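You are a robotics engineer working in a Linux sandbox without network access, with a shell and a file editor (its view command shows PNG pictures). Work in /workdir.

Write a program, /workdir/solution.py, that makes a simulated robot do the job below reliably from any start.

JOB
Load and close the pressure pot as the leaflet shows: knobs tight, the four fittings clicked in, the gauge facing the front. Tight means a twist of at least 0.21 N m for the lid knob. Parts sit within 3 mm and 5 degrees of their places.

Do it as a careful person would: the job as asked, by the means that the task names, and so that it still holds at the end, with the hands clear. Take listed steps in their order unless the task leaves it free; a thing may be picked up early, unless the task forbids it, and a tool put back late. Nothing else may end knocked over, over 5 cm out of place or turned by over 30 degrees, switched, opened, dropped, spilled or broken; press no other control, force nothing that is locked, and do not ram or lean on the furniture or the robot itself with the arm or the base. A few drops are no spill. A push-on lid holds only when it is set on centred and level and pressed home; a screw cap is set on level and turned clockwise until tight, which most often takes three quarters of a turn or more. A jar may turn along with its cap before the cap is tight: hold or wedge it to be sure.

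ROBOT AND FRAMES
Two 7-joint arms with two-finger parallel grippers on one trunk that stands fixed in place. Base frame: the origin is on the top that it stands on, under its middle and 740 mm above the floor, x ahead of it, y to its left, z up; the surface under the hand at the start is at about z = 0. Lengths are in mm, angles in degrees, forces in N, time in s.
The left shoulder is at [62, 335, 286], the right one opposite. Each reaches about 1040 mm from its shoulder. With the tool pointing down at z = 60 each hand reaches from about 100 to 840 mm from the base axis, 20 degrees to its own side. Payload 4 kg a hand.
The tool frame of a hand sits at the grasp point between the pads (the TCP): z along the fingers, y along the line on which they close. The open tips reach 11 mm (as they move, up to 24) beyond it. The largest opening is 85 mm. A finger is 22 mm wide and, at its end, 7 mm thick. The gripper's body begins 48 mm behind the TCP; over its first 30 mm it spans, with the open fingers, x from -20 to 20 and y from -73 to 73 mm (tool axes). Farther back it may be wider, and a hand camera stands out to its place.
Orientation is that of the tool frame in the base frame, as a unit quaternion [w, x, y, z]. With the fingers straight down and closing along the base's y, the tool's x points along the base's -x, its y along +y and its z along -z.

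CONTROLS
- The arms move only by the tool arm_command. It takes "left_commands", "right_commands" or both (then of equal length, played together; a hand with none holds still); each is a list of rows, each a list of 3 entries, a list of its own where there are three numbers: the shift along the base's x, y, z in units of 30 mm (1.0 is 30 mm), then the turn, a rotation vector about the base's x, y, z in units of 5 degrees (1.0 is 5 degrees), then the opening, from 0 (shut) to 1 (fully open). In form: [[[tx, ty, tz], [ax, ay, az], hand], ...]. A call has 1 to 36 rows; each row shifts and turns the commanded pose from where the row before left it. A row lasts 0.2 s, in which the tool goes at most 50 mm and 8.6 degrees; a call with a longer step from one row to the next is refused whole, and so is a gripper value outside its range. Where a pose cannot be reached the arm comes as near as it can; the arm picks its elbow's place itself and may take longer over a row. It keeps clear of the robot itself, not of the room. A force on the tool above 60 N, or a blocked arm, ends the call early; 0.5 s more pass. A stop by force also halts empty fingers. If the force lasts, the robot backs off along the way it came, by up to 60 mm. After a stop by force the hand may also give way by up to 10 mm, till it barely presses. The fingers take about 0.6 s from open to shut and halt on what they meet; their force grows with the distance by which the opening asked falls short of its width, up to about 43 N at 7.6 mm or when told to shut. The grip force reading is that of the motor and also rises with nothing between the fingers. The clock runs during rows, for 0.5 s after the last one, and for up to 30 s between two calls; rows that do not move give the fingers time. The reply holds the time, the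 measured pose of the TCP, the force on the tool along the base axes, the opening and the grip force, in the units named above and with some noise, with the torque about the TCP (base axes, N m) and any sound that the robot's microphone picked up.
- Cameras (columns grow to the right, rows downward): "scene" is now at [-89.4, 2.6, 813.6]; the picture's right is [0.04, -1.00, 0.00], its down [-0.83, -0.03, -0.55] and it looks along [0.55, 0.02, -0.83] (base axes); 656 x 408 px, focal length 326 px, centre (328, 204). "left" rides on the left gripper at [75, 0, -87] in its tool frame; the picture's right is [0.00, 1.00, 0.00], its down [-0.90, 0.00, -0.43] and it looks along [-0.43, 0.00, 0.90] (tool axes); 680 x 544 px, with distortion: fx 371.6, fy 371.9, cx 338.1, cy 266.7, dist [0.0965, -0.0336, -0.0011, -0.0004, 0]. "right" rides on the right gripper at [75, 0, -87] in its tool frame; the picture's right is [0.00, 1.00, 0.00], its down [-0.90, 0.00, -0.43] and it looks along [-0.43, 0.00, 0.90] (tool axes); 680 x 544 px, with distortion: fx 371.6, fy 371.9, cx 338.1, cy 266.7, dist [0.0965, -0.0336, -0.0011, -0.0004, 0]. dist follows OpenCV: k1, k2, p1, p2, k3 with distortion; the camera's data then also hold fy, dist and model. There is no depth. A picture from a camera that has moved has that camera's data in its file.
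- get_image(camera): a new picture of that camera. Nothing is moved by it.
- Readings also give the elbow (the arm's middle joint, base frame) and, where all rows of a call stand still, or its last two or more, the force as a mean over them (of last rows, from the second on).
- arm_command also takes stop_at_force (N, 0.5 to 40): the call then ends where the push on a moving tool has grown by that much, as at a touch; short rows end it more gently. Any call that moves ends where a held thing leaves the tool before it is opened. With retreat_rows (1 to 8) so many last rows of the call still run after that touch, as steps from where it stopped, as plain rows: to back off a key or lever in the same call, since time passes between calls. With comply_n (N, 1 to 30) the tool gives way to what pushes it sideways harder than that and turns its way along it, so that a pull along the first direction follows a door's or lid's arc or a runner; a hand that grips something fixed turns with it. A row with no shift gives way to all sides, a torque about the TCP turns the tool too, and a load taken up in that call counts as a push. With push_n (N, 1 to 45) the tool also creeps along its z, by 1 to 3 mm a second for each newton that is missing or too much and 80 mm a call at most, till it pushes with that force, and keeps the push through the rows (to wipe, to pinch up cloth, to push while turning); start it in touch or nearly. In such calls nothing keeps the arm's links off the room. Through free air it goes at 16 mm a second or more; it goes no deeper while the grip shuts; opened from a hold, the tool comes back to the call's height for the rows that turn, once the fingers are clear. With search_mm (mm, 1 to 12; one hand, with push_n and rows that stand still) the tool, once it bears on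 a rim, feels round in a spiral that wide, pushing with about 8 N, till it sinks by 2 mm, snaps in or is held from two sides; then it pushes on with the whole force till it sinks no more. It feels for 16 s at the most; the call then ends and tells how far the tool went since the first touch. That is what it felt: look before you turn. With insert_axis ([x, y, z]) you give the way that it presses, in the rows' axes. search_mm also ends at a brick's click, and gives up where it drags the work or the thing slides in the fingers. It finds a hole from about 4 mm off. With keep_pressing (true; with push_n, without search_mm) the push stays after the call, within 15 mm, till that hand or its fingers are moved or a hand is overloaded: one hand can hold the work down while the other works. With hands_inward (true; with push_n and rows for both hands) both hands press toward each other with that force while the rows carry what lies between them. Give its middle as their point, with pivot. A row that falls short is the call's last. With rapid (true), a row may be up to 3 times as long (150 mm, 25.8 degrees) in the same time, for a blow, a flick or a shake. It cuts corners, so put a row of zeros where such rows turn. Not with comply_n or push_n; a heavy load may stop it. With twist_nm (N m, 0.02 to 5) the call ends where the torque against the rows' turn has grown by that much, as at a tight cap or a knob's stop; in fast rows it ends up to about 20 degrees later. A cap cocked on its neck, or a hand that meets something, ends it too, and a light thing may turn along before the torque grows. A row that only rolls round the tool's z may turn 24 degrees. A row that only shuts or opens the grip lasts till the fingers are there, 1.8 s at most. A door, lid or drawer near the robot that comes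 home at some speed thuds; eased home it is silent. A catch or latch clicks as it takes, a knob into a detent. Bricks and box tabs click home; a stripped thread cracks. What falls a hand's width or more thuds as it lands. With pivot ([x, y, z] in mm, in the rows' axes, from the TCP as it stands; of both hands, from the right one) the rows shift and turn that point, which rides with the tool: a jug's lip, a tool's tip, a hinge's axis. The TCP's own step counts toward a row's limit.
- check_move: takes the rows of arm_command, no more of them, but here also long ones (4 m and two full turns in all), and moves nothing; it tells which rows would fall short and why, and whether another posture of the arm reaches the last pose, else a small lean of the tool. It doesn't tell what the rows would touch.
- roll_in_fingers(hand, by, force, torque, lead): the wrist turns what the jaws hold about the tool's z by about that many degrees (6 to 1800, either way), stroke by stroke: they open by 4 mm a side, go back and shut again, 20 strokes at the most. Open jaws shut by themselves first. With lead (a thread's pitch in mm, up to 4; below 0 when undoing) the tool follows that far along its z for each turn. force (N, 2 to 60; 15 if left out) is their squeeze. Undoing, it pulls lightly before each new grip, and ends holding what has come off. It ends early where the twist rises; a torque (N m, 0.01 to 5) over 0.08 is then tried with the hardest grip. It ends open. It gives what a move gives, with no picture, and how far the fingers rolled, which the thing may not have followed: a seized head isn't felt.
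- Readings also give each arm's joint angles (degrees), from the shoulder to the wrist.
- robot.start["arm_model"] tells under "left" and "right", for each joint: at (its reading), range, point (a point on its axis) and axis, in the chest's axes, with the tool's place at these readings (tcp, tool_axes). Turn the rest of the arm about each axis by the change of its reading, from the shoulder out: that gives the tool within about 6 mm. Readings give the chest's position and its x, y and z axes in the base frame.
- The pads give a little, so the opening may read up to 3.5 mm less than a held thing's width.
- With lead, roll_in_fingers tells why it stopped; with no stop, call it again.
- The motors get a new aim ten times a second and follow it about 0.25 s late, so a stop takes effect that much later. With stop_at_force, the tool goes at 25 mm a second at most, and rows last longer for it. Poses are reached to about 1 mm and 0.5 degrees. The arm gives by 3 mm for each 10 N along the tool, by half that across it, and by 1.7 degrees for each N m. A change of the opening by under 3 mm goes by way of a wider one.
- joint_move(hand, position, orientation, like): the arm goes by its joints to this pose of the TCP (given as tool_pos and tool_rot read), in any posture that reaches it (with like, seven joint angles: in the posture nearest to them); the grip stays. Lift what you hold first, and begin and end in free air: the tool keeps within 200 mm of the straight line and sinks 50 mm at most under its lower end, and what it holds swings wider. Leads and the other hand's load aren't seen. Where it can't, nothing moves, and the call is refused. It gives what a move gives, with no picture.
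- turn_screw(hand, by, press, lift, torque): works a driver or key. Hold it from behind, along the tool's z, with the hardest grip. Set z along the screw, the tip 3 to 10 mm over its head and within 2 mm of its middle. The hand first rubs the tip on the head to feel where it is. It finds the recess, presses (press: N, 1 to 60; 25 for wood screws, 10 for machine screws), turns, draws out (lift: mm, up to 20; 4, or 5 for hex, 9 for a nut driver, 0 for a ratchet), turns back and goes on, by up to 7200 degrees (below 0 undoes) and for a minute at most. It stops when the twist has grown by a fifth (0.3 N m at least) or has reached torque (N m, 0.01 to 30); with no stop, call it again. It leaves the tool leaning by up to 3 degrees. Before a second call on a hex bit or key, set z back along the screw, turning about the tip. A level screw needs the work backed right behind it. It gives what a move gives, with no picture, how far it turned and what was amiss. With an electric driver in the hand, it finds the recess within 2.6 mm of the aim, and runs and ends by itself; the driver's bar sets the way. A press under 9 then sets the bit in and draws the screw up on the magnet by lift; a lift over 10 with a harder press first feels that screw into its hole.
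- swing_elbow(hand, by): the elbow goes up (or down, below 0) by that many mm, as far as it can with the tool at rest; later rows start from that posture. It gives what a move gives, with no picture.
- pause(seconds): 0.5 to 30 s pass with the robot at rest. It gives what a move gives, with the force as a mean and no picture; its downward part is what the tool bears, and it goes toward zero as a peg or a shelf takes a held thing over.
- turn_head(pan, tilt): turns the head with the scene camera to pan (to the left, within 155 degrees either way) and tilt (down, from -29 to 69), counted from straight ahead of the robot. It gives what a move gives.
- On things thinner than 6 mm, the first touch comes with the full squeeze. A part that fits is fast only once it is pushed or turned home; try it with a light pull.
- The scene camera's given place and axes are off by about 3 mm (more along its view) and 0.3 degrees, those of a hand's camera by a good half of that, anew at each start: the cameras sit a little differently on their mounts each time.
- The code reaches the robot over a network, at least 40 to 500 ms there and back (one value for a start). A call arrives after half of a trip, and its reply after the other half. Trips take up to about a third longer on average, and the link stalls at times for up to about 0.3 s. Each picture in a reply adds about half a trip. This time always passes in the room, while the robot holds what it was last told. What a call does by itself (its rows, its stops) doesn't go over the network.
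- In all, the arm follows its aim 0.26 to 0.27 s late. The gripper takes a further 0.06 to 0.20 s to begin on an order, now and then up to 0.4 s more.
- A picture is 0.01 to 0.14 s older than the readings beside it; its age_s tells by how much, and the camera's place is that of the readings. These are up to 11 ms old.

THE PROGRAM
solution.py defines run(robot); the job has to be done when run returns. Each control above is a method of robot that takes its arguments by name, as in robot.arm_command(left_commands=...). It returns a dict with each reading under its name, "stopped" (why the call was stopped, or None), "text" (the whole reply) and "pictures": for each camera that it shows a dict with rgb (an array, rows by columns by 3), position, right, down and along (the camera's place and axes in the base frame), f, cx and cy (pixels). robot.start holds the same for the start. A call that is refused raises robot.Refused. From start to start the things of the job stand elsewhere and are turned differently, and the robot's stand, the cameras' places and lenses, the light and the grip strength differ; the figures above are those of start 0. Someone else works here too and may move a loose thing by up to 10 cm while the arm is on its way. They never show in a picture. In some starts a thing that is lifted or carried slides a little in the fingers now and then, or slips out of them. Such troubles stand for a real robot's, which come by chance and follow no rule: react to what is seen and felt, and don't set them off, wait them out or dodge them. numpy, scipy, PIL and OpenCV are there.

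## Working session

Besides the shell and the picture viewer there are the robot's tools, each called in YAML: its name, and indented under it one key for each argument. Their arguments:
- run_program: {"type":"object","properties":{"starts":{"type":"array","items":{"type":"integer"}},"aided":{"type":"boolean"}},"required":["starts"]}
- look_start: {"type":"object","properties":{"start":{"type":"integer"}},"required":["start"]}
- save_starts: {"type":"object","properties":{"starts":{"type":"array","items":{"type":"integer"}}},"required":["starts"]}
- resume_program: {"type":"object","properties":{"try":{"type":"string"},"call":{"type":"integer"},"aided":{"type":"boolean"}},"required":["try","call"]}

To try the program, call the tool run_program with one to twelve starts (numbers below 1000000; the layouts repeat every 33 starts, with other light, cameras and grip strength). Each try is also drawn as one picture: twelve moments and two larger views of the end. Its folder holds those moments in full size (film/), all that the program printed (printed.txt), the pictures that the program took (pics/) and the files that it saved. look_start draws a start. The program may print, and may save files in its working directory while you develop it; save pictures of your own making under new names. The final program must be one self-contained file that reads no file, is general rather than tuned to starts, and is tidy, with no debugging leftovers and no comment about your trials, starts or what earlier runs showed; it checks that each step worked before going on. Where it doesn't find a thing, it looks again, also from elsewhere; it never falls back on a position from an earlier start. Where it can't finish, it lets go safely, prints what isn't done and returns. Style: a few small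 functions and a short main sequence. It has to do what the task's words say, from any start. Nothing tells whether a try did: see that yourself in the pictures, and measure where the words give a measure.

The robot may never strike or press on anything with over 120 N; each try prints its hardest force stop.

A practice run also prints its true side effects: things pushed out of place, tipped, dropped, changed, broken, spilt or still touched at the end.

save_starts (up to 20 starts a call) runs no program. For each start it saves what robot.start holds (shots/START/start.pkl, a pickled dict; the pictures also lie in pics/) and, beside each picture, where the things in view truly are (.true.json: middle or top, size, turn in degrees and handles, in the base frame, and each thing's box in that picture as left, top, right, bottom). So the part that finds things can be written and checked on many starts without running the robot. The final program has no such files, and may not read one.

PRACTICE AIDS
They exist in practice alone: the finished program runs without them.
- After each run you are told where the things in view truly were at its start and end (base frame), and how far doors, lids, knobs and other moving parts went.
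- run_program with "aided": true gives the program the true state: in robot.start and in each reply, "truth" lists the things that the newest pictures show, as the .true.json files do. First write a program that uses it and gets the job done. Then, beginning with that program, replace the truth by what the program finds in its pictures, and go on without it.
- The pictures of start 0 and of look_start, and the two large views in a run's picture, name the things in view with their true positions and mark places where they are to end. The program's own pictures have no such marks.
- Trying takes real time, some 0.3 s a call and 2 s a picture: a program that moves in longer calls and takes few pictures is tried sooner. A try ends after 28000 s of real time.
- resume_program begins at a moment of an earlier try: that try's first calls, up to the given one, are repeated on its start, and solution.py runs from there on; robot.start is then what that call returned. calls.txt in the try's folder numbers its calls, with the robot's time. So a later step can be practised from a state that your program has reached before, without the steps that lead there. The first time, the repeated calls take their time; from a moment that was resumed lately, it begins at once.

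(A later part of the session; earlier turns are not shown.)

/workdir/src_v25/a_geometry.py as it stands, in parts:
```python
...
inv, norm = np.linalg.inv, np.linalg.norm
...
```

```bash
cd /workdir; cat src/d_arm.py
```

```text
# ---------------------------------------------------------------- arms

DOWN = turn('y', 180)
UP = np.array([0, 0, 1.0])
UPPER_ARM, FOREARM, HAND = 421, 314, 309.5
# The camera, its module, the wrist, and the hand's body, which is round.
HAND_BOXES = [(-59, 99, -22, 22, -142, -81), (27, 80, -50, 50, -168, -139), (-53, 53, -53, 53, -360, -245),
              (-41, 41, -41, 41, -245, -92)]
TRAVEL_LEVEL = 290
STILL = np.zeros(6)


class Failed(Exception):
    """A step did not work out."""


class Arm:
    """One arm with its hand and camera. What it holds is a thing whose pose is in the tool's frame."""

    def __init__(self, robot, side):
        self.robot, self.side, self.sign, self.reply = robot, side, 1 if side == 'left' else -1, robot.start
        self.shoulder = np.array([60, 330 * self.sign, 286])
        self.rest = shift(300, 480 * self.sign, 430) @ turn('z', 90 * self.sign) @ DOWN
        self.mount, self.beige, self.opening = MOUNT, table_tint(robot.start['pictures'][side]['rgb']), 85
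        self.held, self.held_width, self.released, self.heard = None, 0, None, ''

    @property
    def pose(self):
        T = shift(*self.reply[self.side + '_tool_pos'])
        T[:3, :3] = Rotation.from_quat(np.roll(self.reply[self.side + '_tool_rot'], -1)).as_matrix()
        return T

    @property
    def width(self):
        return self.reply[self.side + '_grip_width']

    @property
    def twist(self):
        """The torque against a clockwise turn."""
        return self.reply[self.side + '_torque'][2]

    def frames(self, joints):
        """The frames of the upper arm, the forearm and the tool at these joint angles."""
        j1, j2, j3, j4, j5, j6, j7 = joints * np.array([self.sign, 1] * 3 + [self.sign])
        upper = shift(*self.shoulder) @ turn('z', -j1) @ turn('y', j2)
        fore = upper @ shift(z=UPPER_ARM) @ turn('z', j3) @ turn('y', j4)
        wrist = fore @ shift(z=FOREARM) @ turn('z', j5) @ turn('y', j6)
        return upper, fore, wrist @ shift(z=HAND) @ turn('z', j7 + 180)

    def posture(self, pose):
        """The joint angles for a tool pose, with the elbow up."""
        wrist = apply(pose, (0, 0, -HAND)) - self.shoulder
        j4 = np.arccos(np.clip((wrist @ wrist - UPPER_ARM ** 2 - FOREARM ** 2) / (2 * UPPER_ARM * FOREARM), -1, 1))
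        j2 = angle_between(wrist, UP) - heading((UPPER_ARM + FOREARM * np.cos(j4), FOREARM * np.sin(j4)))
        R = (turn('z', heading(wrist)) @ turn('y', j2 + np.degrees(j4))).T @ pose @ turn('z', 180)
        side = 1 if R[0, 2] >= 0 else -1
        j5, j6, j7 = heading(side * R[:2, 2]), side * angle_between(R[:3, 2], UP), heading(side * R[2, :2] * [-1, 1])
        return np.array([-heading(wrist), j2, 0, np.degrees(j4), j5, j6, j7]) * ([self.sign, 1] * 3 + [self.sign])

    def strain(self, pose):
        """A cost that grows near the joints' limits, the wrist's singularity and far out to the side, where a wall
        may be; infinite out of reach."""
        j1, j2, _, j4, j5, j6, j7 = self.posture(pose)
        room = np.r_[125 - abs(j1), j2 + 40, j4 - 15, 141 - j4, 105 - abs(j5), 112 - abs(j6), abs(j6), 160 - abs(j7)]
        aside = max(abs(pose[1, 3]), abs(apply(pose, (0, 0, -HAND))[1]), 520) - 520
        return np.inf if room.min() < 0 else np.sum(np.maximum(1 - room / 30, 0) ** 2) + aside / 30

    def within_reach(self, pose):
        """The pose, drawn level toward the shoulder as far as need be."""
        x, y, z = apply(pose, (0, 0, -HAND)) - self.shoulder
        excess = max(0, 1 - np.sqrt(max(722 ** 2 - z ** 2, 0) / (x * x + y * y)))
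        return shift(-x * excess, -y * excess) @ pose

    def lowest(self, pose):
        """The height of the lowest point of the hand and of what it holds."""
        points = corners(finger_boxes(0) + finger_boxes(self.opening) + HAND_BOXES)
        return apply(pose, points if self.held is None else np.vstack([points, self.held.points]))[:, 2].min()

    def raised(self, pose, level=TRAVEL_LEVEL):
        """The pose lifted to the level on its way up; it leans less and moves outward if the joints call for that."""
        outward, axis = (pose[:3, 3] - self.shoulder) * [1, 1, 0], np.cross(UP, pose[:3, 2])
        easing = np.r_[outward * 120 / norm(outward), axis * angle_between(pose[:3, 2], -UP) / (norm(axis) + 1e-9)]
        for share in np.linspace(0, 1, 6):
            high = nudged(pose, easing * share)
            high = self.within_reach(shift(z=max(0, max(level, TRAVEL_LEVEL) - self.lowest(high))) @ high)
            if self.strain(high) < np.inf:
                break
        if level >= TRAVEL_LEVEL:
            return high
        return nudged(pose, difference(pose, high) * np.interp(level, [self.lowest(pose), self.lowest(high)], [0, 1]))

    def sweep(self, start, goal, count):
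        """Tool poses along the way that the joints take from start to goal."""
        postures = np.linspace(self.posture(start), self.posture(goal), count + 1)[1:]
        return [self.frames(joints)[2] for joints in postures]

    def call(self, control, **arguments):
        """Runs a control and tells whether it was stopped. Fails if what the hand held is gone."""
        self.reply = control(**arguments)
        self.heard += ' '.join(line for line in self.reply['text'].splitlines() if line.startswith('heard'))
        if self.held and (self.width < self.held_width / 3 or 'left the tool' in str(self.reply['stopped'])):
            name = self.held.name
            self.grip(self.held_width + 20)
            raise Failed(f'the {name} slipped out of the fingers')
        return bool(self.reply['stopped'])

    def command(self, steps, **options):
        """Plays steps (a shift and a rotation vector each) as rows, and tells whether it was stopped."""
        rows = [[(s[:3] / 30).tolist(), (s[3:] / 5).tolist(), self.opening / 85] for s in np.array(steps, float)]
        return any(self.call(self.robot.arm_command, **{self.side + '_commands': rows[i:i + 36]}, **options)
                   for i in range(0, len(rows), 36))

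    def grip(self, opening):
        if opening > 0 and self.held:
            self.held, self.released = None, self.held.at(self.pose @ self.held.pose)
        self.opening = float(min(opening, 85))
        self.command([STILL])

    def slide(self, goal, pace=40, **options):
        """Moves in a straight line, by pace mm a row, and tells whether it was stopped."""
        step = difference(self.pose, goal)
        count = int(max(norm(step[:3]) / pace, norm(step[3:]) / 8)) + 1
        return self.command([step / count] * count + [STILL] * 2, **options)

    def move(self, goal, pace=40, **options):
        if self.slide(goal, pace, **options) or norm(difference(self.pose, goal)[:3]) > 12:
            raise Failed(f'the {self.side} arm was held up')

    def creep(self, goal, force=8):
        """Moves exactly to the goal; fails at the first touch."""
        self.move(goal, 5, stop_at_force=force)
        self.settle(goal)

    def settle(self, goal):
        """Takes up what little the tool is off the goal."""
        for _ in range(3):
            if norm((step := difference(self.pose, goal))[:3]) > .5:
                self.command([step * .75, STILL, STILL])

    def fly(self, goal):
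        """Moves by the joints, in pieces short enough for the way to be known."""
        way = [pose[:3, 3] for pose in [self.pose] + self.sweep(self.pose, goal, 6)]
        pieces = int(norm(np.diff(way, axis=0), axis=1).sum() / 450) + 1
        for pose in self.sweep(self.pose, goal, pieces)[:-1] + [goal]:
            try:
                self.swing(pose)
            except self.robot.Refused:
                self.unwind()
                for between in self.sweep(self.pose, pose, 4)[:-1] + [pose]:
                    self.move(between)

    def swing(self, pose):
        quaternion = np.roll(Rotation.from_matrix(pose[:3, :3]).as_quat(), 1)
        if self.call(self.robot.joint_move, hand=self.side, position=pose[:3, 3].tolist(),
                     orientation=quaternion.tolist(), like=self.posture(pose).tolist()):
            raise Failed(f'the {self.side} arm was held up')

    def unwind(self):
        """Returns to the elbow-up posture if straight moves have led the arm out of it."""
        if np.abs(self.posture(self.pose) - self.reply[self.side + '_joint angles']).max() > 70:
            with contextlib.suppress(self.robot.Refused):
                self.swing(self.pose)

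    def look(self):
        return View(self.robot.get_image(camera=self.side)['pictures'][self.side], self)


def viewpoint(target, distance, yaw, slant):
    """The tool pose whose camera sees the target clear of the fingers, at this slant from the vertical."""
    return (shift(*target) @ turn('z', yaw) @ turn('y', -slant) @ shift(z=distance)
            @ turn('y', 13) @ DOWN @ shift(*-CAMERA))
```

```bash
cd /workdir; ls runs/025_start72/pics | grep png | tr '\n' ' '; python3 - <<'E'
from PIL import Image, ImageDraw
import glob
fs=sorted(f for f in glob.glob('runs/025_start72/pics/*.png') if '000_' not in f)
sel=fs[16:31]
im=Image.new('RGB',(5*400,3*320))
for i,f in enumerate(sel):
    t=Image.open(f).convert('RGB').resize((400,320)); ImageDraw.Draw(t).text((3,3),f.split('/')[-1],fill='red'); im.paste(t,(i%5*400,i//5*320))
im.save('/tmp/m.png')
E
```

```text
000_left.png 000_right.png 000_scene.png 005_left.png 008_left.png 010_left.png 013_left.png 015_left.png 019_right.png 022_right.png 024_right.png 027_right.png 029_right.png 033_right.png 038_right.png 043_right.png 052_left.png 058_left.png 063_left.png 070_right.png 073_right.png 078_right.png 094_right.png 097_right.png 102_right.png 114_right.png 119_right.png 123_right.png 147_right.png 149_right.png 152_right.png 154_right.png 159_right.png 182_right.png 184_right.png 187_right.png 192_right.png 197_right.png 221_right.png 223_right.png 227_right.png 231_right.png 236_right.png 258_right.png 260_right.png 267_left.png 270_left.png 274_left.png 294_left.png 296_left.png 300_left.png 304_left.png 309_left.png 332_left.png 334_left.png 338_left.png 342_left.png 347_left.png 365_left.png 367_left.png 579_right.png 581_right.png 583_right.png 587_left.png 589_left.png 592_left.png 612_left.png 614_left.png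 620_right.png 624_right.png 629_right.png 633_right.png 638_right.png 664_right.png 666_right.png 668_right.png 672_right.png 677_right.png 700_right.png 702_right.png 705_right.png 709_right.png 713_right.png 732_right.png 735_right.png 
```

View /tmp/m.png

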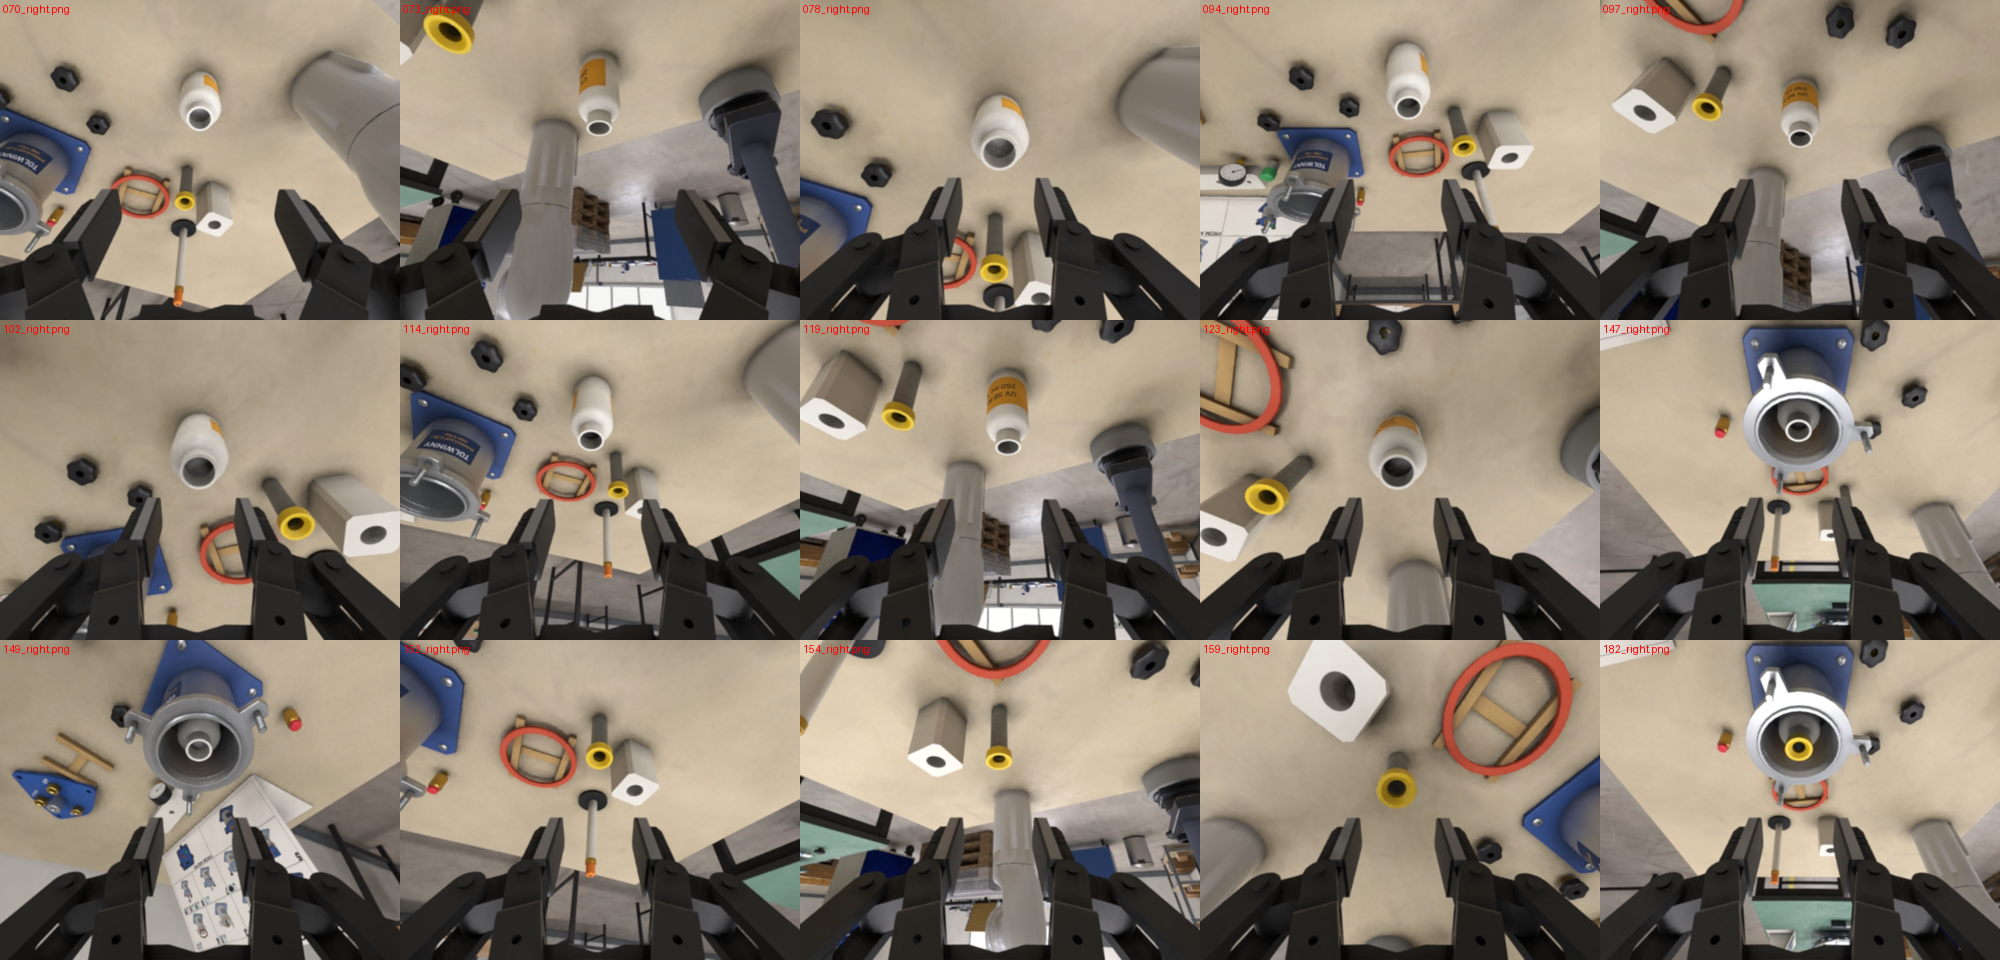

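```bash
cd /workdir; cat > dev/inside.py <<'E'
"""Montage per run: the picture that shows the loaded, open pot, and the last picture."""
import sys, glob, numpy as np, cv2
from PIL import Image, ImageDraw
run=sys.argv[1]
ds=sorted(glob.glob(f'runs/{run}_start*'),key=lambda d:int(d.split('start')[1]))
im=Image.new('RGB',(6*300,((len(ds)+2)//3)*300))
for i,d in enumerate(ds):
    fs=sorted(f for f in glob.glob(d+'/pics/*.png') if '/000_' not in f)
    best,bs=None,-1
    for f in fs:
        a=cv2.cvtColor(cv2.imread(f),cv2.COLOR_BGR2HSV).astype(int)[40:340,190:490]
        red=((a[...,0]<9)|(a[...,0]>172))&(a[...,1]>130); yel=(abs(a[...,0]-25)<6)&(a[...,1]>170)
        if red.sum()<800 or yel.sum()<150: continue
        s=1000-np.linalg.norm(np.median(np.argwhere(red),0)-np.median(np.argwhere(yel),0))
        if s>bs: best,bs=f,s
    for k,f in enumerate((best,fs[-1])):
        if f:
            t=Image.open(f).convert('RGB').crop((190,40,490,340)); ImageDraw.Draw(t).text((3,3),d.split('_')[1]+' '+f.split('/')[-1],fill='red'); im.paste(t,((i%3*2+k)*300,i//3*300))
im.save('/tmp/m.png')
E
python3 dev/inside.py 025
```

```text
(no output)
```

View /tmp/m.png

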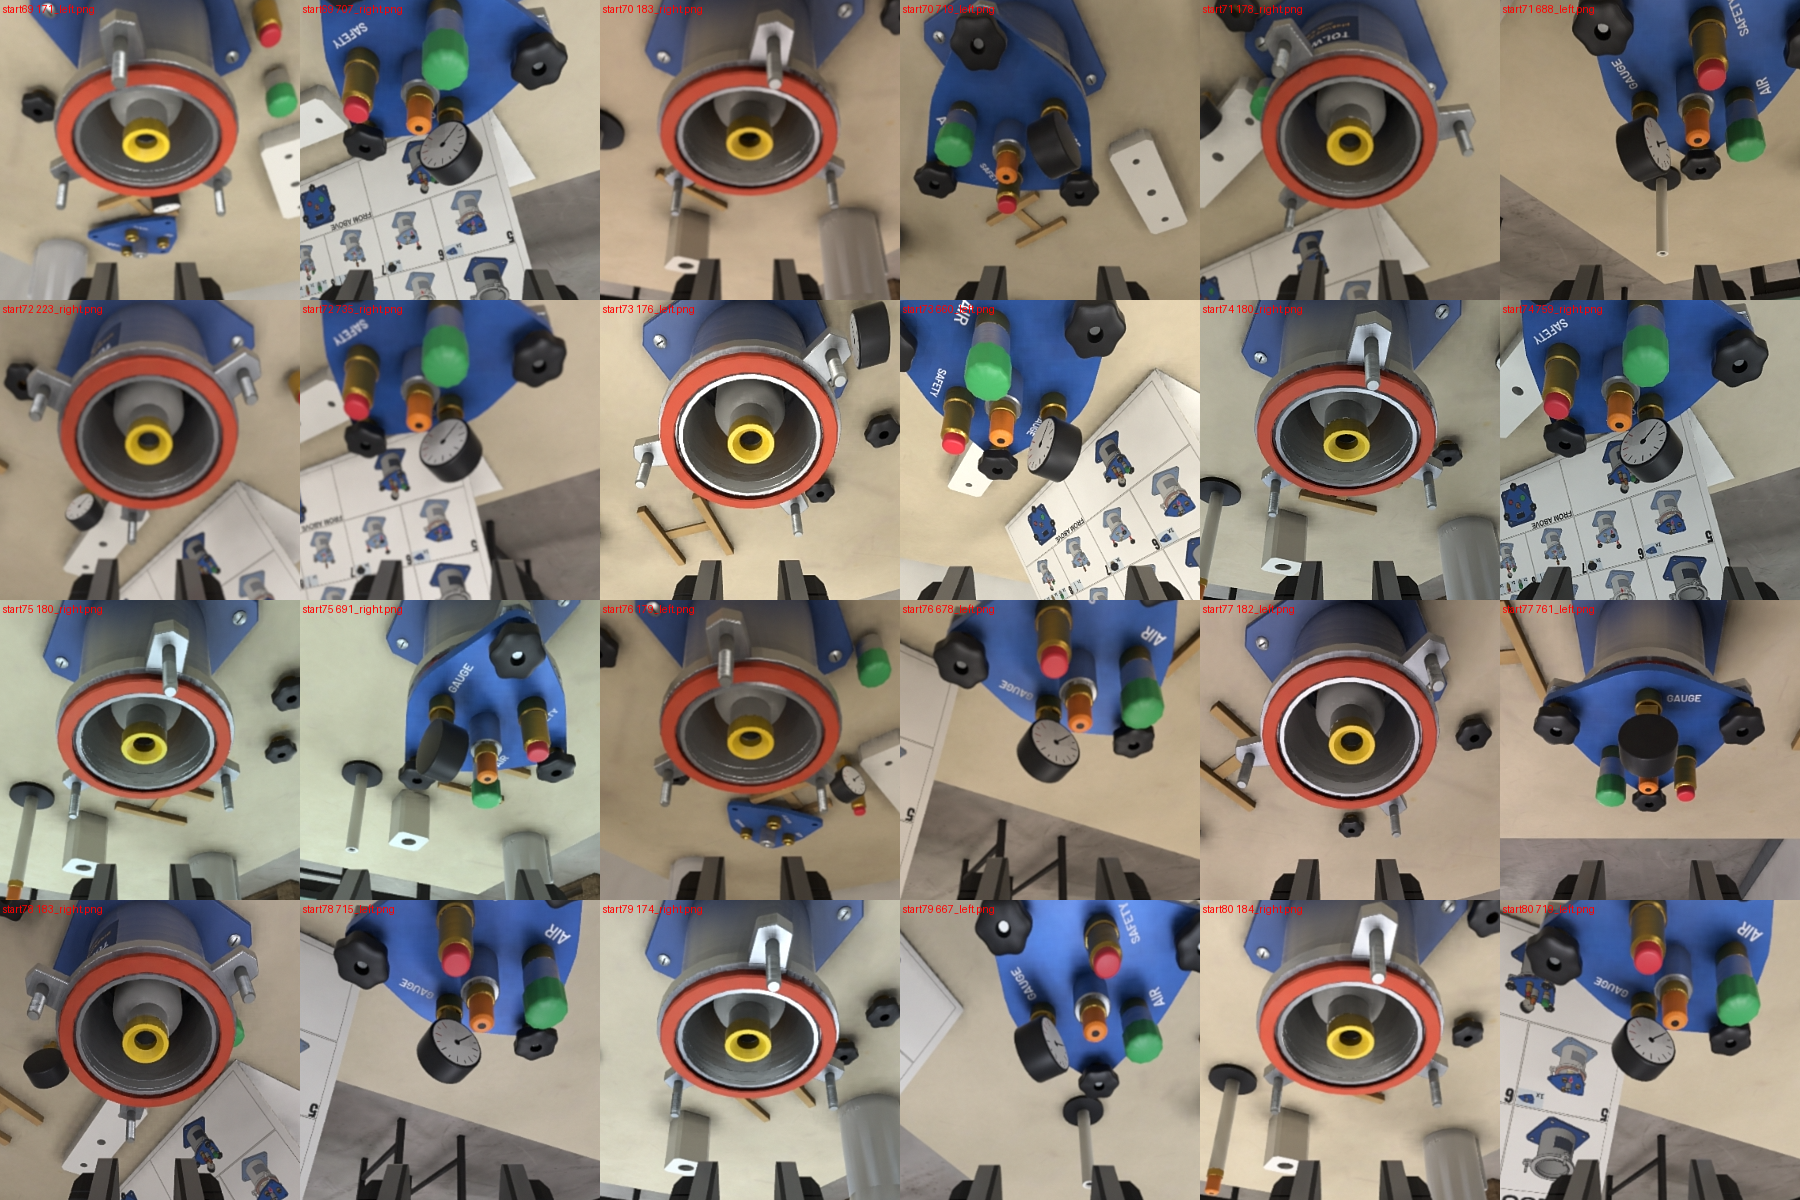

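run_program:
  starts: [81,82,83,84,85,86,87,88,89,90,91,92]

```text
start 81: the program ran to its end; ended at 1493 s after 642 calls; force stops 0; side effects: none; picture: runs/026_start81/film.png
truly, at the start (base frame, mm): sealant bottle middle [568.0, 282.0, 57.0], turned 115.0 degrees; neck strainer middle [246.0, 576.0, 48.0], turned -38.0 degrees; lid seal middle [229.0, 372.0, 16.0], turned -80.0 degrees; pot lid middle [243.0, -77.0, 31.0], turned 165.0 degrees; lid knob middle [149.0, 176.0, 12.0], turned -148.0 degrees; lid knob middle [339.0, 276.0, 12.0], turned -80.0 degrees; lid knob middle [253.0, 141.0, 12.0], turned -118.0 degrees; dip tube middle [432.0, 455.0, 90.0], turned -109.0 degrees; pressure gauge middle [410.0, 59.0, 34.0], turned 36.0 degrees; safety valve middle [528.0, -13.0, 24.0], turned -14.0 degrees; air regulator middle [505.0, -114.0, 26.0], turned -94.0 degrees; fittings rack middle [435.0, -70.0, 13.0], turned -90.0 degrees; lid rest middle [265.0, -79.0, 6.0], turned -107.0 degrees; leaflet middle [649.0, -50.0, 133.0], turned -90.0 degrees; strainer rack middle [290.0, 505.0, 43.0], turned -90.0 degrees; tube stand middle [432.0, 455.0, 70.0], turned -109.0 degrees
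truly, at the end (base frame, mm): lid seal middle [370.0, 170.0, 131.0], turned 79.0 degrees; pot lid middle [357.0, 170.0, 154.0], turned -90.0 degrees; lid knob middle [397.0, 97.0, 154.0], turned -173.0 degrees; lid knob middle [397.0, 243.0, 154.0], turned -116.0 degrees; lid knob middle [292.0, 170.0, 154.0], turned 168.0 degrees; dip tube middle [370.0, 170.0, 123.0], turned -149.0 degrees; pressure gauge middle [411.0, 170.0, 179.0], turned -89.0 degrees; safety valve middle [347.0, 137.0, 169.0], turned 35.0 degrees; air regulator middle [347.0, 203.0, 171.0], turned 27.0 degrees; strainer rack middle [290.0, 505.0, 43.0], turned -90.0 degrees; tube stand middle [432.0, 455.0, 70.0], turned -109.0 degrees; seal rest middle [230.0, 371.0, 6.0], turned -80.0 degrees

start 82: the program ran to its end; ended at 1711 s after 627 calls; force stops 0; side effects: none; picture: runs/026_start82/film.png
truly, at the start (base frame, mm): sealant bottle middle [162.0, 35.0, 57.0], turned 153.0 degrees; neck strainer middle [316.0, 490.0, 48.0], turned 126.0 degrees; lid seal middle [313.0, 259.0, 16.0], turned -112.0 degrees; pot lid middle [220.0, -170.0, 27.0], turned -43.0 degrees; lid knob middle [236.0, 131.0, 12.0], turned -76.0 degrees; lid knob middle [299.0, 82.0, 12.0], turned -96.0 degrees; lid knob middle [283.0, 14.0, 12.0], turned 16.0 degrees; dip tube middle [468.0, 335.0, 90.0], turned -73.0 degrees; pressure gauge middle [412.0, -24.0, 34.0], turned -10.0 degrees; safety valve middle [412.0, -252.0, 24.0], turned -42.0 degrees; air regulator middle [477.0, -143.0, 26.0], turned 175.0 degrees; tube stand middle [468.0, 335.0, 70.0], turned -73.0 degrees; seal rest middle [313.0, 259.0, 6.0], turned -112.0 degrees; strainer rack middle [340.0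, 405.0, 43.0], turned -90.0 degrees; lid rest middle [278.0, -95.0, 6.0], turned -56.0 degrees; fittings rack middle [519.0, -124.0, 13.0], turned -71.0 degrees
truly, at the end (base frame, mm): lid seal middle [420.0, 70.0, 131.0], turned 3.0 degrees; pot lid middle [407.0, 69.0, 154.0], turned -90.0 degrees; lid knob middle [447.0, -3.0, 154.0], turned 2.0 degrees; lid knob middle [342.0, 70.0, 154.0], turned -129.0 degrees; lid knob middle [447.0, 143.0, 154.0], turned 3.0 degrees; dip tube middle [420.0, 69.0, 123.0], turned -114.0 degrees; pressure gauge middle [461.0, 69.0, 179.0], turned -92.0 degrees; safety valve middle [397.0, 36.0, 169.0], turned 15.0 degrees; air regulator middle [397.0, 102.0, 171.0], turned -91.0 degrees; strainer rack middle [340.0, 405.0, 43.0], turned -90.0 degrees

start 83: the program ran to its end; ended at 1630 s after 665 calls; force stops 0; side effects: none; picture: runs/026_start83/film.png
truly, at the start (base frame, mm): sealant bottle middle [460.0, 74.0, 57.0], turned 91.0 degrees; neck strainer middle [477.0, 361.0, 48.0], turned -132.0 degrees; lid seal middle [248.0, 161.0, 16.0], turned -68.0 degrees; pot lid middle [268.0, -304.0, 25.0], turned -30.0 degrees; lid knob middle [381.0, 119.0, 12.0], turned -91.0 degrees; lid knob middle [308.0, -104.0, 12.0], turned -18.0 degrees; lid knob middle [201.0, -7.0, 12.0], turned -25.0 degrees; dip tube middle [471.0, 200.0, 90.0], turned -128.0 degrees; pressure gauge middle [459.0, -199.0, 34.0], turned 67.0 degrees; safety valve middle [536.0, 57.0, 24.0], turned 158.0 degrees; air regulator middle [531.0, -49.0, 26.0], turned -139.0 degrees; strainer rack middle [340.0, 305.0, 43.0], turned -90.0 degrees; tube stand middle [471.0, 200.0, 70.0], turned -128.0 degrees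; fittings rack middle [462.0, -297.0, 13.0], turned -111.0 degrees; lid rest middle [304.0, -197.0, 6.0], turned -77.0 degrees; seal rest middle [248.0, 161.0, 6.0], turned -68.0 degrees
truly, at the end (base frame, mm): pot lid middle [407.0, -31.0, 154.0], turned -91.0 degrees; lid knob middle [447.0, 43.0, 154.0], turned -115.0 degrees; lid knob middle [342.0, -30.0, 154.0], turned -79.0 degrees; lid knob middle [447.0, -103.0, 154.0], turned -56.0 degrees; dip tube middle [420.0, -31.0, 123.0], turned -123.0 degrees; pressure gauge middle [461.0, -31.0, 179.0], turned -90.0 degrees; safety valve middle [397.0, -63.0, 169.0], turned 18.0 degrees; air regulator middle [397.0, 3.0, 171.0], turned -41.0 degrees; strainer rack middle [340.0, 305.0, 43.0], turned -90.0 degrees
the seal slipped out of the fingers; trying again

start 84: the program ran to its end; ended at 1655 s after 639 calls; force stops 0; side effects: none; picture: runs/026_start84/film.png
truly, at the start (base frame, mm): sealant bottle middle [376.0, 274.0, 57.0], turned 173.0 degrees; neck strainer middle [468.0, 108.0, 48.0], turned -104.0 degrees; lid seal middle [318.0, 27.0, 16.0], turned 10.0 degrees; pot lid middle [732.0, -248.0, 24.0], turned 74.0 degrees; lid knob middle [448.0, -132.0, 12.0], turned 143.0 degrees; lid knob middle [546.0, -93.0, 12.0], turned 0.0 degrees; lid knob middle [628.0, -56.0, 12.0], turned 16.0 degrees; dip tube middle [188.0, 36.0, 90.0], turned -17.0 degrees; pressure gauge middle [626.0, -165.0, 16.0], turned 81.0 degrees; safety valve middle [924.0, 105.0, 24.0], turned -40.0 degrees; air regulator middle [889.0, 28.0, 26.0], turned -178.0 degrees; leaflet middle [650.0, 269.0, 133.0], turned 3.0 degrees; strainer rack middle [195.0, -60.0, 43.0],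 turned 0.0 degrees; seal rest middle [318.0, 27.0, 6.0], turned 10.0 degrees; tube stand middle [188.0, 36.0, 70.0], turned -17.0 degrees
truly, at the end (base frame, mm): lid seal middle [530.0, 19.0, 131.0], turned -92.0 degrees; pot lid middle [529.0, 8.0, 154.0], turned 0.0 degrees; lid knob middle [457.0, 47.0, 154.0], turned 98.0 degrees; lid knob middle [530.0, -58.0, 154.0], turned -39.0 degrees; lid knob middle [603.0, 47.0, 154.0], turned -85.0 degrees; dip tube middle [529.0, 20.0, 123.0], turned 109.0 degrees; pressure gauge middle [529.0, 61.0, 179.0], turned 0.0 degrees; safety valve middle [562.0, -3.0, 169.0], turned -153.0 degrees; air regulator middle [496.0, -3.0, 171.0], turned -122.0 degrees

start 85: the program ran to its end; ended at 1627 s after 637 calls; force stops 0; side effects: none; picture: runs/026_start85/film.png
truly, at the start (base frame, mm): sealant bottle middle [479.0, 271.0, 57.0], turned 32.0 degrees; neck strainer middle [392.0, 511.0, 48.0], turned -91.0 degrees; lid seal middle [303.0, 364.0, 16.0], turned -93.0 degrees; pot lid middle [160.0, -89.0, 25.0], turned -174.0 degrees; lid knob middle [275.0, 258.0, 12.0], turned -72.0 degrees; lid knob middle [228.0, 158.0, 12.0], turned -112.0 degrees; lid knob middle [155.0, 88.0, 12.0], turned 110.0 degrees; dip tube middle [472.0, 404.0, 90.0], turned -107.0 degrees; pressure gauge middle [394.0, 48.0, 34.0], turned 21.0 degrees; safety valve middle [285.0, 92.0, 24.0], turned 82.0 degrees; air regulator middle [472.0, -4.0, 15.0], turned 91.0 degrees; tube stand middle [472.0, 404.0, 70.0], turned -107.0 degrees; strainer rack middle [290.0, 505.0, 43.0], turned -90.0 degrees; fittings rack middle [421.0, -54.0, 13.0], turned -86.0 degrees; leaflet middle [591.0,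 -83.0, 133.0], turned -91.0 degrees; lid rest middle [260.0, -58.0, 6.0], turned -76.0 degrees
truly, at the end (base frame, mm): pot lid middle [358.0, 170.0, 154.0], turned -90.0 degrees; lid knob middle [397.0, 243.0, 154.0], turned -51.0 degrees; lid knob middle [292.0, 170.0, 154.0], turned 163.0 degrees; lid knob middle [397.0, 97.0, 154.0], turned -59.0 degrees; dip tube middle [371.0, 170.0, 123.0], turned -11.0 degrees; pressure gauge middle [412.0, 170.0, 179.0], turned -92.0 degrees; safety valve middle [348.0, 137.0, 169.0], turned 91.0 degrees; air regulator middle [348.0, 203.0, 171.0], turned -32.0 degrees; strainer rack middle [290.0, 505.0, 43.0], turned -90.0 degrees; seal rest middle [304.0, 364.0, 6.0], turned -93.0 degrees; tube stand middle [472.0, 404.0, 70.0], turned -107.0 degrees

start 86: the program ran to its end; ended at 1416 s after 619 calls; force stops 0; side effects: none; picture: runs/026_start86/film.png
truly, at the start (base frame, mm): sealant bottle middle [474.0, 104.0, 57.0], turned 57.0 degrees; neck strainer middle [500.0, 342.0, 48.0], turned -82.0 degrees; lid seal middle [301.0, 172.0, 16.0], turned -86.0 degrees; pot lid middle [230.0, -317.0, 26.0], turned -18.0 degrees; lid knob middle [252.0, 48.0, 12.0], turned 77.0 degrees; lid knob middle [313.0, -52.0, 12.0], turned 49.0 degrees; lid knob middle [229.0, -70.0, 12.0], turned -170.0 degrees; dip tube middle [485.0, 242.0, 90.0], turned -51.0 degrees; pressure gauge middle [396.0, -155.0, 47.0], turned -77.0 degrees; safety valve middle [315.0, -107.0, 24.0], turned -11.0 degrees; air regulator middle [199.0, -181.0, 26.0], turned 13.0 degrees; leaflet middle [648.0, -310.0, 133.0], turned -93.0 degrees; tube stand middle [485.0, 242.0, 70.0], turned -51.0 degrees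; strainer rack middle [340.0, 305.0, 43.0], turned -90.0 degrees; fittings rack middle [409.0, -215.0, 13.0], turned -77.0 degrees; seal rest middle [301.0, 172.0, 6.0], turned -86.0 degrees
truly, at the end (base frame, mm): pot lid middle [408.0, -31.0, 154.0], turned -90.0 degrees; lid knob middle [447.0, 43.0, 154.0], turned -117.0 degrees; lid knob middle [342.0, -30.0, 154.0], turned -67.0 degrees; lid knob middle [447.0, -103.0, 154.0], turned -178.0 degrees; dip tube middle [421.0, -31.0, 123.0], turned -92.0 degrees; pressure gauge middle [462.0, -31.0, 179.0], turned -90.0 degrees; safety valve middle [397.0, -64.0, 169.0], turned 18.0 degrees; air regulator middle [398.0, 2.0, 171.0], turned 152.0 degrees; strainer rack middle [340.0, 305.0, 43.0], turned -90.0 degrees

start 87: the program ran to its end; ended at 1560 s after 629 calls; force stops 0; side effects: none; picture: runs/026_start87/film.png
truly, at the start (base frame, mm): sealant bottle middle [662.0, 169.0, 57.0], turned 10.0 degrees; lid seal middle [424.0, 288.0, 16.0], turned -84.0 degrees; pot lid middle [258.0, -142.0, 26.0], turned 55.0 degrees; lid knob middle [310.0, 292.0, 12.0], turned 24.0 degrees; lid knob middle [262.0, 224.0, 12.0], turned -106.0 degrees; lid knob middle [324.0, 76.0, 12.0], turned -87.0 degrees; dip tube middle [492.0, 428.0, 90.0], turned -111.0 degrees; pressure gauge middle [503.0, 21.0, 34.0], turned -62.0 degrees; safety valve middle [560.0, 145.0, 24.0], turned -178.0 degrees; air regulator middle [453.0, -268.0, 26.0], turned -160.0 degrees; lid rest middle [288.0, -42.0, 6.0], turned -69.0 degrees; fittings rack middle [550.0, -26.0, 13.0], turned -95.0 degrees; seal rest middle [424.0, 288.0, 6.0], turned -84.0 degrees; strainer rack middle [340.0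, 455.0, 43.0], turned -90.0 degrees; tube stand middle [492.0, 428.0, 70.0], turned -111.0 degrees; leaflet middle [699.0, -100.0, 133.0], turned -90.0 degrees
truly, at the end (base frame, mm): lid seal middle [420.0, 120.0, 131.0], turned -135.0 degrees; pot lid middle [408.0, 120.0, 154.0], turned -90.0 degrees; lid knob middle [447.0, 193.0, 154.0], turned -112.0 degrees; lid knob middle [447.0, 47.0, 154.0], turned 7.0 degrees; lid knob middle [342.0, 120.0, 154.0], turned -141.0 degrees; dip tube middle [420.0, 120.0, 123.0], turned 125.0 degrees; pressure gauge middle [461.0, 120.0, 179.0], turned -90.0 degrees; safety valve middle [397.0, 87.0, 169.0], turned 59.0 degrees; air regulator middle [397.0, 153.0, 171.0], turned 57.0 degrees; strainer rack middle [340.0, 455.0, 43.0], turned -90.0 degrees; tube stand middle [492.0, 428.0, 70.0], turned -111.0 degrees

start 88: the program ran to its end; ended at 1687 s after 642 calls; force stops 0; side effects: none; picture: runs/026_start88/film.png
truly, at the start (base frame, mm): sealant bottle middle [470.0, 311.0, 57.0], turned 122.0 degrees; neck strainer middle [231.0, 202.0, 48.0], turned 78.0 degrees; lid seal middle [354.0, 180.0, 16.0], turned -87.0 degrees; pot lid middle [113.0, -173.0, 26.0], turned 172.0 degrees; lid knob middle [273.0, 71.0, 12.0], turned -4.0 degrees; lid knob middle [279.0, -12.0, 12.0], turned -66.0 degrees; lid knob middle [255.0, -85.0, 12.0], turned -99.0 degrees; dip tube middle [582.0, 255.0, 90.0], turned -77.0 degrees; pressure gauge middle [443.0, -135.0, 34.0], turned -77.0 degrees; safety valve middle [538.0, -51.0, 24.0], turned -123.0 degrees; air regulator middle [435.0, -387.0, 26.0], turned 55.0 degrees; fittings rack middle [485.0, -270.0, 13.0], turned -90.0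 degrees; seal rest middle [354.0, 180.0, 6.0], turned -87.0 degrees; strainer rack middle [340.0, 305.0, 43.0], turned -90.0 degrees; leaflet middle [659.0, -344.0, 133.0], turned -89.0 degrees; lid rest middle [210.0, -211.0, 6.0], turned -112.0 degrees
truly, at the end (base frame, mm): pot lid middle [407.0, -30.0, 154.0], turned -90.0 degrees; lid knob middle [447.0, 43.0, 154.0], turned 15.0 degrees; lid knob middle [342.0, -30.0, 154.0], turned -145.0 degrees; lid knob middle [447.0, -103.0, 154.0], turned -117.0 degrees; dip tube middle [420.0, -30.0, 123.0], turned -111.0 degrees; pressure gauge middle [461.0, -31.0, 179.0], turned -90.0 degrees; safety valve middle [397.0, -63.0, 169.0], turned 139.0 degrees; air regulator middle [397.0, 3.0, 171.0], turned 123.0 degrees; strainer rack middle [340.0, 305.0, 43.0], turned -90.0 degrees

start 89: the program ran to its end; ended at 1485 s after 602 calls; force stops 0; side effects: none; picture: runs/026_start89/film.png
truly, at the start (base frame, mm): sealant bottle middle [523.0, 124.0, 57.0], turned -92.0 degrees; neck strainer middle [348.0, 419.0, 50.0], turned 6.0 degrees; lid seal middle [360.0, 316.0, 16.0], turned -85.0 degrees; pot lid middle [257.0, -195.0, 26.0], turned 67.0 degrees; lid knob middle [264.0, 180.0, 12.0], turned -87.0 degrees; lid knob middle [358.0, 204.0, 12.0], turned -101.0 degrees; lid knob middle [279.0, 74.0, 12.0], turned -72.0 degrees; dip tube middle [501.0, 345.0, 90.0], turned -58.0 degrees; pressure gauge middle [325.0, -56.0, 34.0], turned -144.0 degrees; safety valve middle [570.0, -106.0, 24.0], turned 19.0 degrees; air regulator middle [419.0, -57.0, 26.0], turned 106.0 degrees; tube stand middle [501.0, 345.0, 70.0], turned -58.0 degrees; strainer rack middle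 [357.0, 459.0, 43.0], turned -92.0 degrees; lid rest middle [277.0, -93.0, 6.0], turned -114.0 degrees; fittings rack middle [485.0, -120.0, 13.0], turned -90.0 degrees; seal rest middle [360.0, 316.0, 6.0], turned -85.0 degrees
truly, at the end (base frame, mm): pot lid middle [408.0, 120.0, 154.0], turned -90.0 degrees; lid knob middle [447.0, 47.0, 154.0], turned 4.0 degrees; lid knob middle [447.0, 193.0, 154.0], turned 65.0 degrees; lid knob middle [342.0, 120.0, 154.0], turned 174.0 degrees; dip tube middle [420.0, 120.0, 123.0], turned -69.0 degrees; pressure gauge middle [461.0, 120.0, 179.0], turned -90.0 degrees; safety valve middle [397.0, 87.0, 169.0], turned 76.0 degrees; air regulator middle [397.0, 153.0, 171.0], turned -133.0 degrees; strainer rack middle [357.0, 460.0, 43.0], turned -92.0 degrees

start 90: the program ran to its end; ended at 1500 s after 631 calls; force stops 0; side effects: none; picture: runs/026_start90/film.png
truly, at the start (base frame, mm): sealant bottle middle [428.0, 120.0, 57.0], turned 140.0 degrees; neck strainer middle [214.0, 446.0, 50.0], turned -173.0 degrees; lid seal middle [218.0, 313.0, 16.0], turned -80.0 degrees; pot lid middle [191.0, -156.0, 26.0], turned -13.0 degrees; lid knob middle [181.0, 184.0, 12.0], turned -98.0 degrees; lid knob middle [230.0, 73.0, 12.0], turned -90.0 degrees; lid knob middle [140.0, 25.0, 12.0], turned -77.0 degrees; dip tube middle [465.0, 318.0, 90.0], turned -111.0 degrees; pressure gauge middle [330.0, -25.0, 34.0], turned -121.0 degrees; safety valve middle [446.0, -237.0, 24.0], turned -33.0 degrees; air regulator middle [470.0, -181.0, 26.0], turned -3.0 degrees; fittings rack middle [385.0, -120.0, 13.0], turned -90.0 degrees; leaflet middle [599.0, -100.0, 133.0], turned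 -90.0 degrees; lid rest middle [184.0, -70.0, 6.0], turned -76.0 degrees; tube stand middle [465.0, 318.0, 70.0], turned -111.0 degrees; strainer rack middle [257.0, 451.0, 43.0], turned -107.0 degrees
truly, at the end (base frame, mm): lid seal middle [321.0, 120.0, 131.0], turned 12.0 degrees; pot lid middle [307.0, 120.0, 154.0], turned -90.0 degrees; lid knob middle [347.0, 193.0, 154.0], turned -111.0 degrees; lid knob middle [242.0, 120.0, 154.0], turned -144.0 degrees; lid knob middle [347.0, 47.0, 154.0], turned 130.0 degrees; dip tube middle [320.0, 120.0, 123.0], turned -141.0 degrees; pressure gauge middle [361.0, 120.0, 179.0], turned -90.0 degrees; safety valve middle [297.0, 87.0, 169.0], turned 43.0 degrees; air regulator middle [296.0, 153.0, 171.0], turned 123.0 degrees; strainer rack middle [258.0, 451.0, 43.0], turned -106.0 degrees
the strainer slipped out of the fingers; trying again

start 91: the program ran to its end; ended at 1792 s after 668 calls; force stops 0; side effects: none; picture: runs/026_start91/film.png
truly, at the start (base frame, mm): sealant bottle middle [464.0, 290.0, 57.0], turned -124.0 degrees; neck strainer middle [240.0, 552.0, 48.0], turned 54.0 degrees; lid seal middle [298.0, 333.0, 16.0], turned -94.0 degrees; pot lid middle [198.0, -103.0, 25.0], turned -115.0 degrees; lid knob middle [216.0, 184.0, 12.0], turned -110.0 degrees; lid knob middle [314.0, 115.0, 12.0], turned -63.0 degrees; lid knob middle [232.0, 55.0, 12.0], turned -100.0 degrees; dip tube middle [460.0, 448.0, 90.0], turned -63.0 degrees; pressure gauge middle [381.0, -15.0, 34.0], turned 41.0 degrees; safety valve middle [433.0, -40.0, 24.0], turned 68.0 degrees; air regulator middle [536.0, 2.0, 26.0], turned 13.0 degrees; fittings rack middle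 [466.0, -140.0, 13.0], turned -96.0 degrees; lid rest middle [298.0, -161.0, 6.0], turned -111.0 degrees; strainer rack middle [340.0, 455.0, 43.0], turned -90.0 degrees; tube stand middle [460.0, 448.0, 70.0], turned -63.0 degrees; leaflet middle [676.0, -64.0, 133.0], turned -91.0 degrees
truly, at the end (base frame, mm): pot lid middle [407.0, 120.0, 154.0], turned -90.0 degrees; lid knob middle [447.0, 193.0, 154.0], turned 1.0 degrees; lid knob middle [342.0, 120.0, 154.0], turned -80.0 degrees; lid knob middle [447.0, 47.0, 154.0], turned -122.0 degrees; dip tube middle [419.0, 120.0, 123.0], turned -71.0 degrees; pressure gauge middle [460.0, 120.0, 179.0], turned -90.0 degrees; safety valve middle [396.0, 87.0, 169.0], turned 4.0 degrees; air regulator middle [397.0, 153.0, 171.0], turned 116.0 degrees; strainer rack middle [340.0, 455.0, 43.0], turned -90.0 degrees; tube stand middle [460.0, 448.0, 70.0], turned -63.0 degrees; seal rest middle [298.0, 332.0, 6.0], turned -94.0 degrees

start 92: the program ran to its end; ended at 1174 s after 396 calls; force stops 0; side effects: pot bottle on the floor; picture: runs/026_start92/film.png
truly, at the start (base frame, mm): sealant bottle middle [452.0, 196.0, 57.0], turned -113.0 degrees; neck strainer middle [549.0, 170.0, 48.0], turned -8.0 degrees; lid seal middle [249.0, 261.0, 16.0], turned -119.0 degrees; pot lid middle [274.0, -173.0, 31.0], turned -132.0 degrees; lid knob middle [334.0, 7.0, 12.0], turned -74.0 degrees; lid knob middle [232.0, 51.0, 12.0], turned 79.0 degrees; lid knob middle [243.0, -20.0, 12.0], turned -78.0 degrees; dip tube middle [467.0, 404.0, 90.0], turned -115.0 degrees; pressure gauge middle [299.0, -28.0, 11.0], turned -22.0 degrees; safety valve middle [520.0, 68.0,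 24.0], turned 11.0 degrees; air regulator middle [566.0, -210.0, 26.0], turned 93.0 degrees; fittings rack middle [481.0, -174.0, 13.0], turned -108.0 degrees; lid rest middle [326.0, -188.0, 6.0], turned -111.0 degrees; leaflet middle [699.0, -150.0, 133.0], turned -90.0 degrees; seal rest middle [249.0, 261.0, 6.0], turned -119.0 degrees; strainer rack middle [340.0, 405.0, 43.0], turned -90.0 degrees
truly, at the end (base frame, mm): neck strainer middle [549.0, 170.0, 48.0], turned -8.0 degrees; lid seal middle [241.0, 263.0, 16.0], turned -118.0 degrees; pot lid middle [274.0, -173.0, 31.0], turned -132.0 degrees; lid knob middle [334.0, 7.0, 12.0], turned -74.0 degrees; lid knob middle [232.0, 51.0, 12.0], turned 79.0 degrees; lid knob middle [243.0, -20.0, 12.0], turned -78.0 degrees; dip tube middle [467.0, 404.0, 90.0], turned -115.0 degrees; pressure gauge middle [299.0, -28.0, 11.0], turned -22.0 degrees; safety valve middle [520.0, 68.0, 24.0], turned 11.0 degrees; air regulator middle [566.0, -210.0, 26.0], turned 93.0 degrees; strainer rack middle [340.0, 405.0, 43.0], turned -90.0 degrees; tube stand middle [467.0, 404.0, 70.0], turned -115.0 degrees
the bottle slipped out of the fingers; trying again
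the bottle is not to be seen; trying again
the bottle is not to be seen; trying again
the bottle is not to be seen; trying again
the bottle is not to be seen; trying again
the bottle is not to be seen; trying again
Stopped: the bottle could not be put in. Not done: bottle, strainer, seal, lid, knob, knob, knob, tightening the knobs, tube, regulator, valve, gauge
```

```bash
cd /workdir; sed -n 45,90p runs/026_start92/calls.txt | awk '{printf "%s %s %s | ", $1,$2,$4} NR%6==0{print ""}'; python3 - <<'E'
from PIL import Image, ImageDraw
import glob
fs=sorted(f for f in glob.glob('runs/026_start92/pics/*.png') if '000_' not in f)
print([f.split('/')[-1] for f in fs[:40]])
sel=fs[12:27]
im=Image.new('RGB',(5*400,3*320))
for i,f in enumerate(sel):
    t=Image.open(f).convert('RGB').resize((400,320)); ImageDraw.Draw(t).text((3,3),f.split('/')[-1],fill='red'); im.paste(t,(i%5*400,i//5*320))
im.save('/tmp/m.png')
E
```

```text
45 105.3 get_image | 46 106.7 arm_command | 47 112.0 joint_move | 48 113.4 arm_command | 49 113.5 get_image | 50 145.7 joint_move | 
51 145.8 get_image | 52 151.9 joint_move | 53 152.1 get_image | 54 154.7 arm_command | 55 163.1 joint_move | 56 164.4 arm_command | 
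57 164.6 get_image | 58 166.1 arm_command | 59 169.7 arm_command | 60 171.4 arm_command | 61 172.7 arm_command | 62 174.0 arm_command | 
63 175.3 arm_command | 64 176.9 arm_command | 65 180.2 arm_command | 66 181.7 arm_command | 67 184.3 joint_move | 68 184.4 get_image | 
69 192.8 joint_move | 70 193.0 get_image | 71 198.8 joint_move | 72 199.1 get_image | 73 204.2 joint_move | 74 204.4 get_image | 
75 205.9 arm_command | 76 212.8 joint_move | 77 214.1 arm_command | 78 214.3 get_image | 79 219.3 arm_command | 80 229.6 joint_move | 
81 231.9 joint_move | 82 234.4 joint_move | 83 237.0 joint_move | 84 239.3 arm_command | 85 239.4 get_image | 86 241.1 arm_command | 
87 244.4 arm_command | 88 246.1 arm_command | 89 247.9 arm_command | 90 249.4 arm_command | ['003_left.png', '006_left.png', '008_left.png', '011_left.png', '013_left.png', '017_right.png', '020_right.png', '022_right.png', '025_right.png', '027_right.png', '032_right.png', '038_right.png', '043_right.png', '052_left.png', '058_left.png', '063_left.png', '066_left.png', '068_left.png', '074_left.png', '087_left.png', '089_left.png', '092_left.png', '094_left.png', '099_left.png', '107_right.png', '135_left.png', '138_left.png', '140_left.png', '142_left.png', '146_left.png', '148_left.png', '150_left.png', '153_left.png', '155_left.png', '157_left.png', '160_left.png', '162_left.png', '164_left.png', '166_left.png', '168_left.png']
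```

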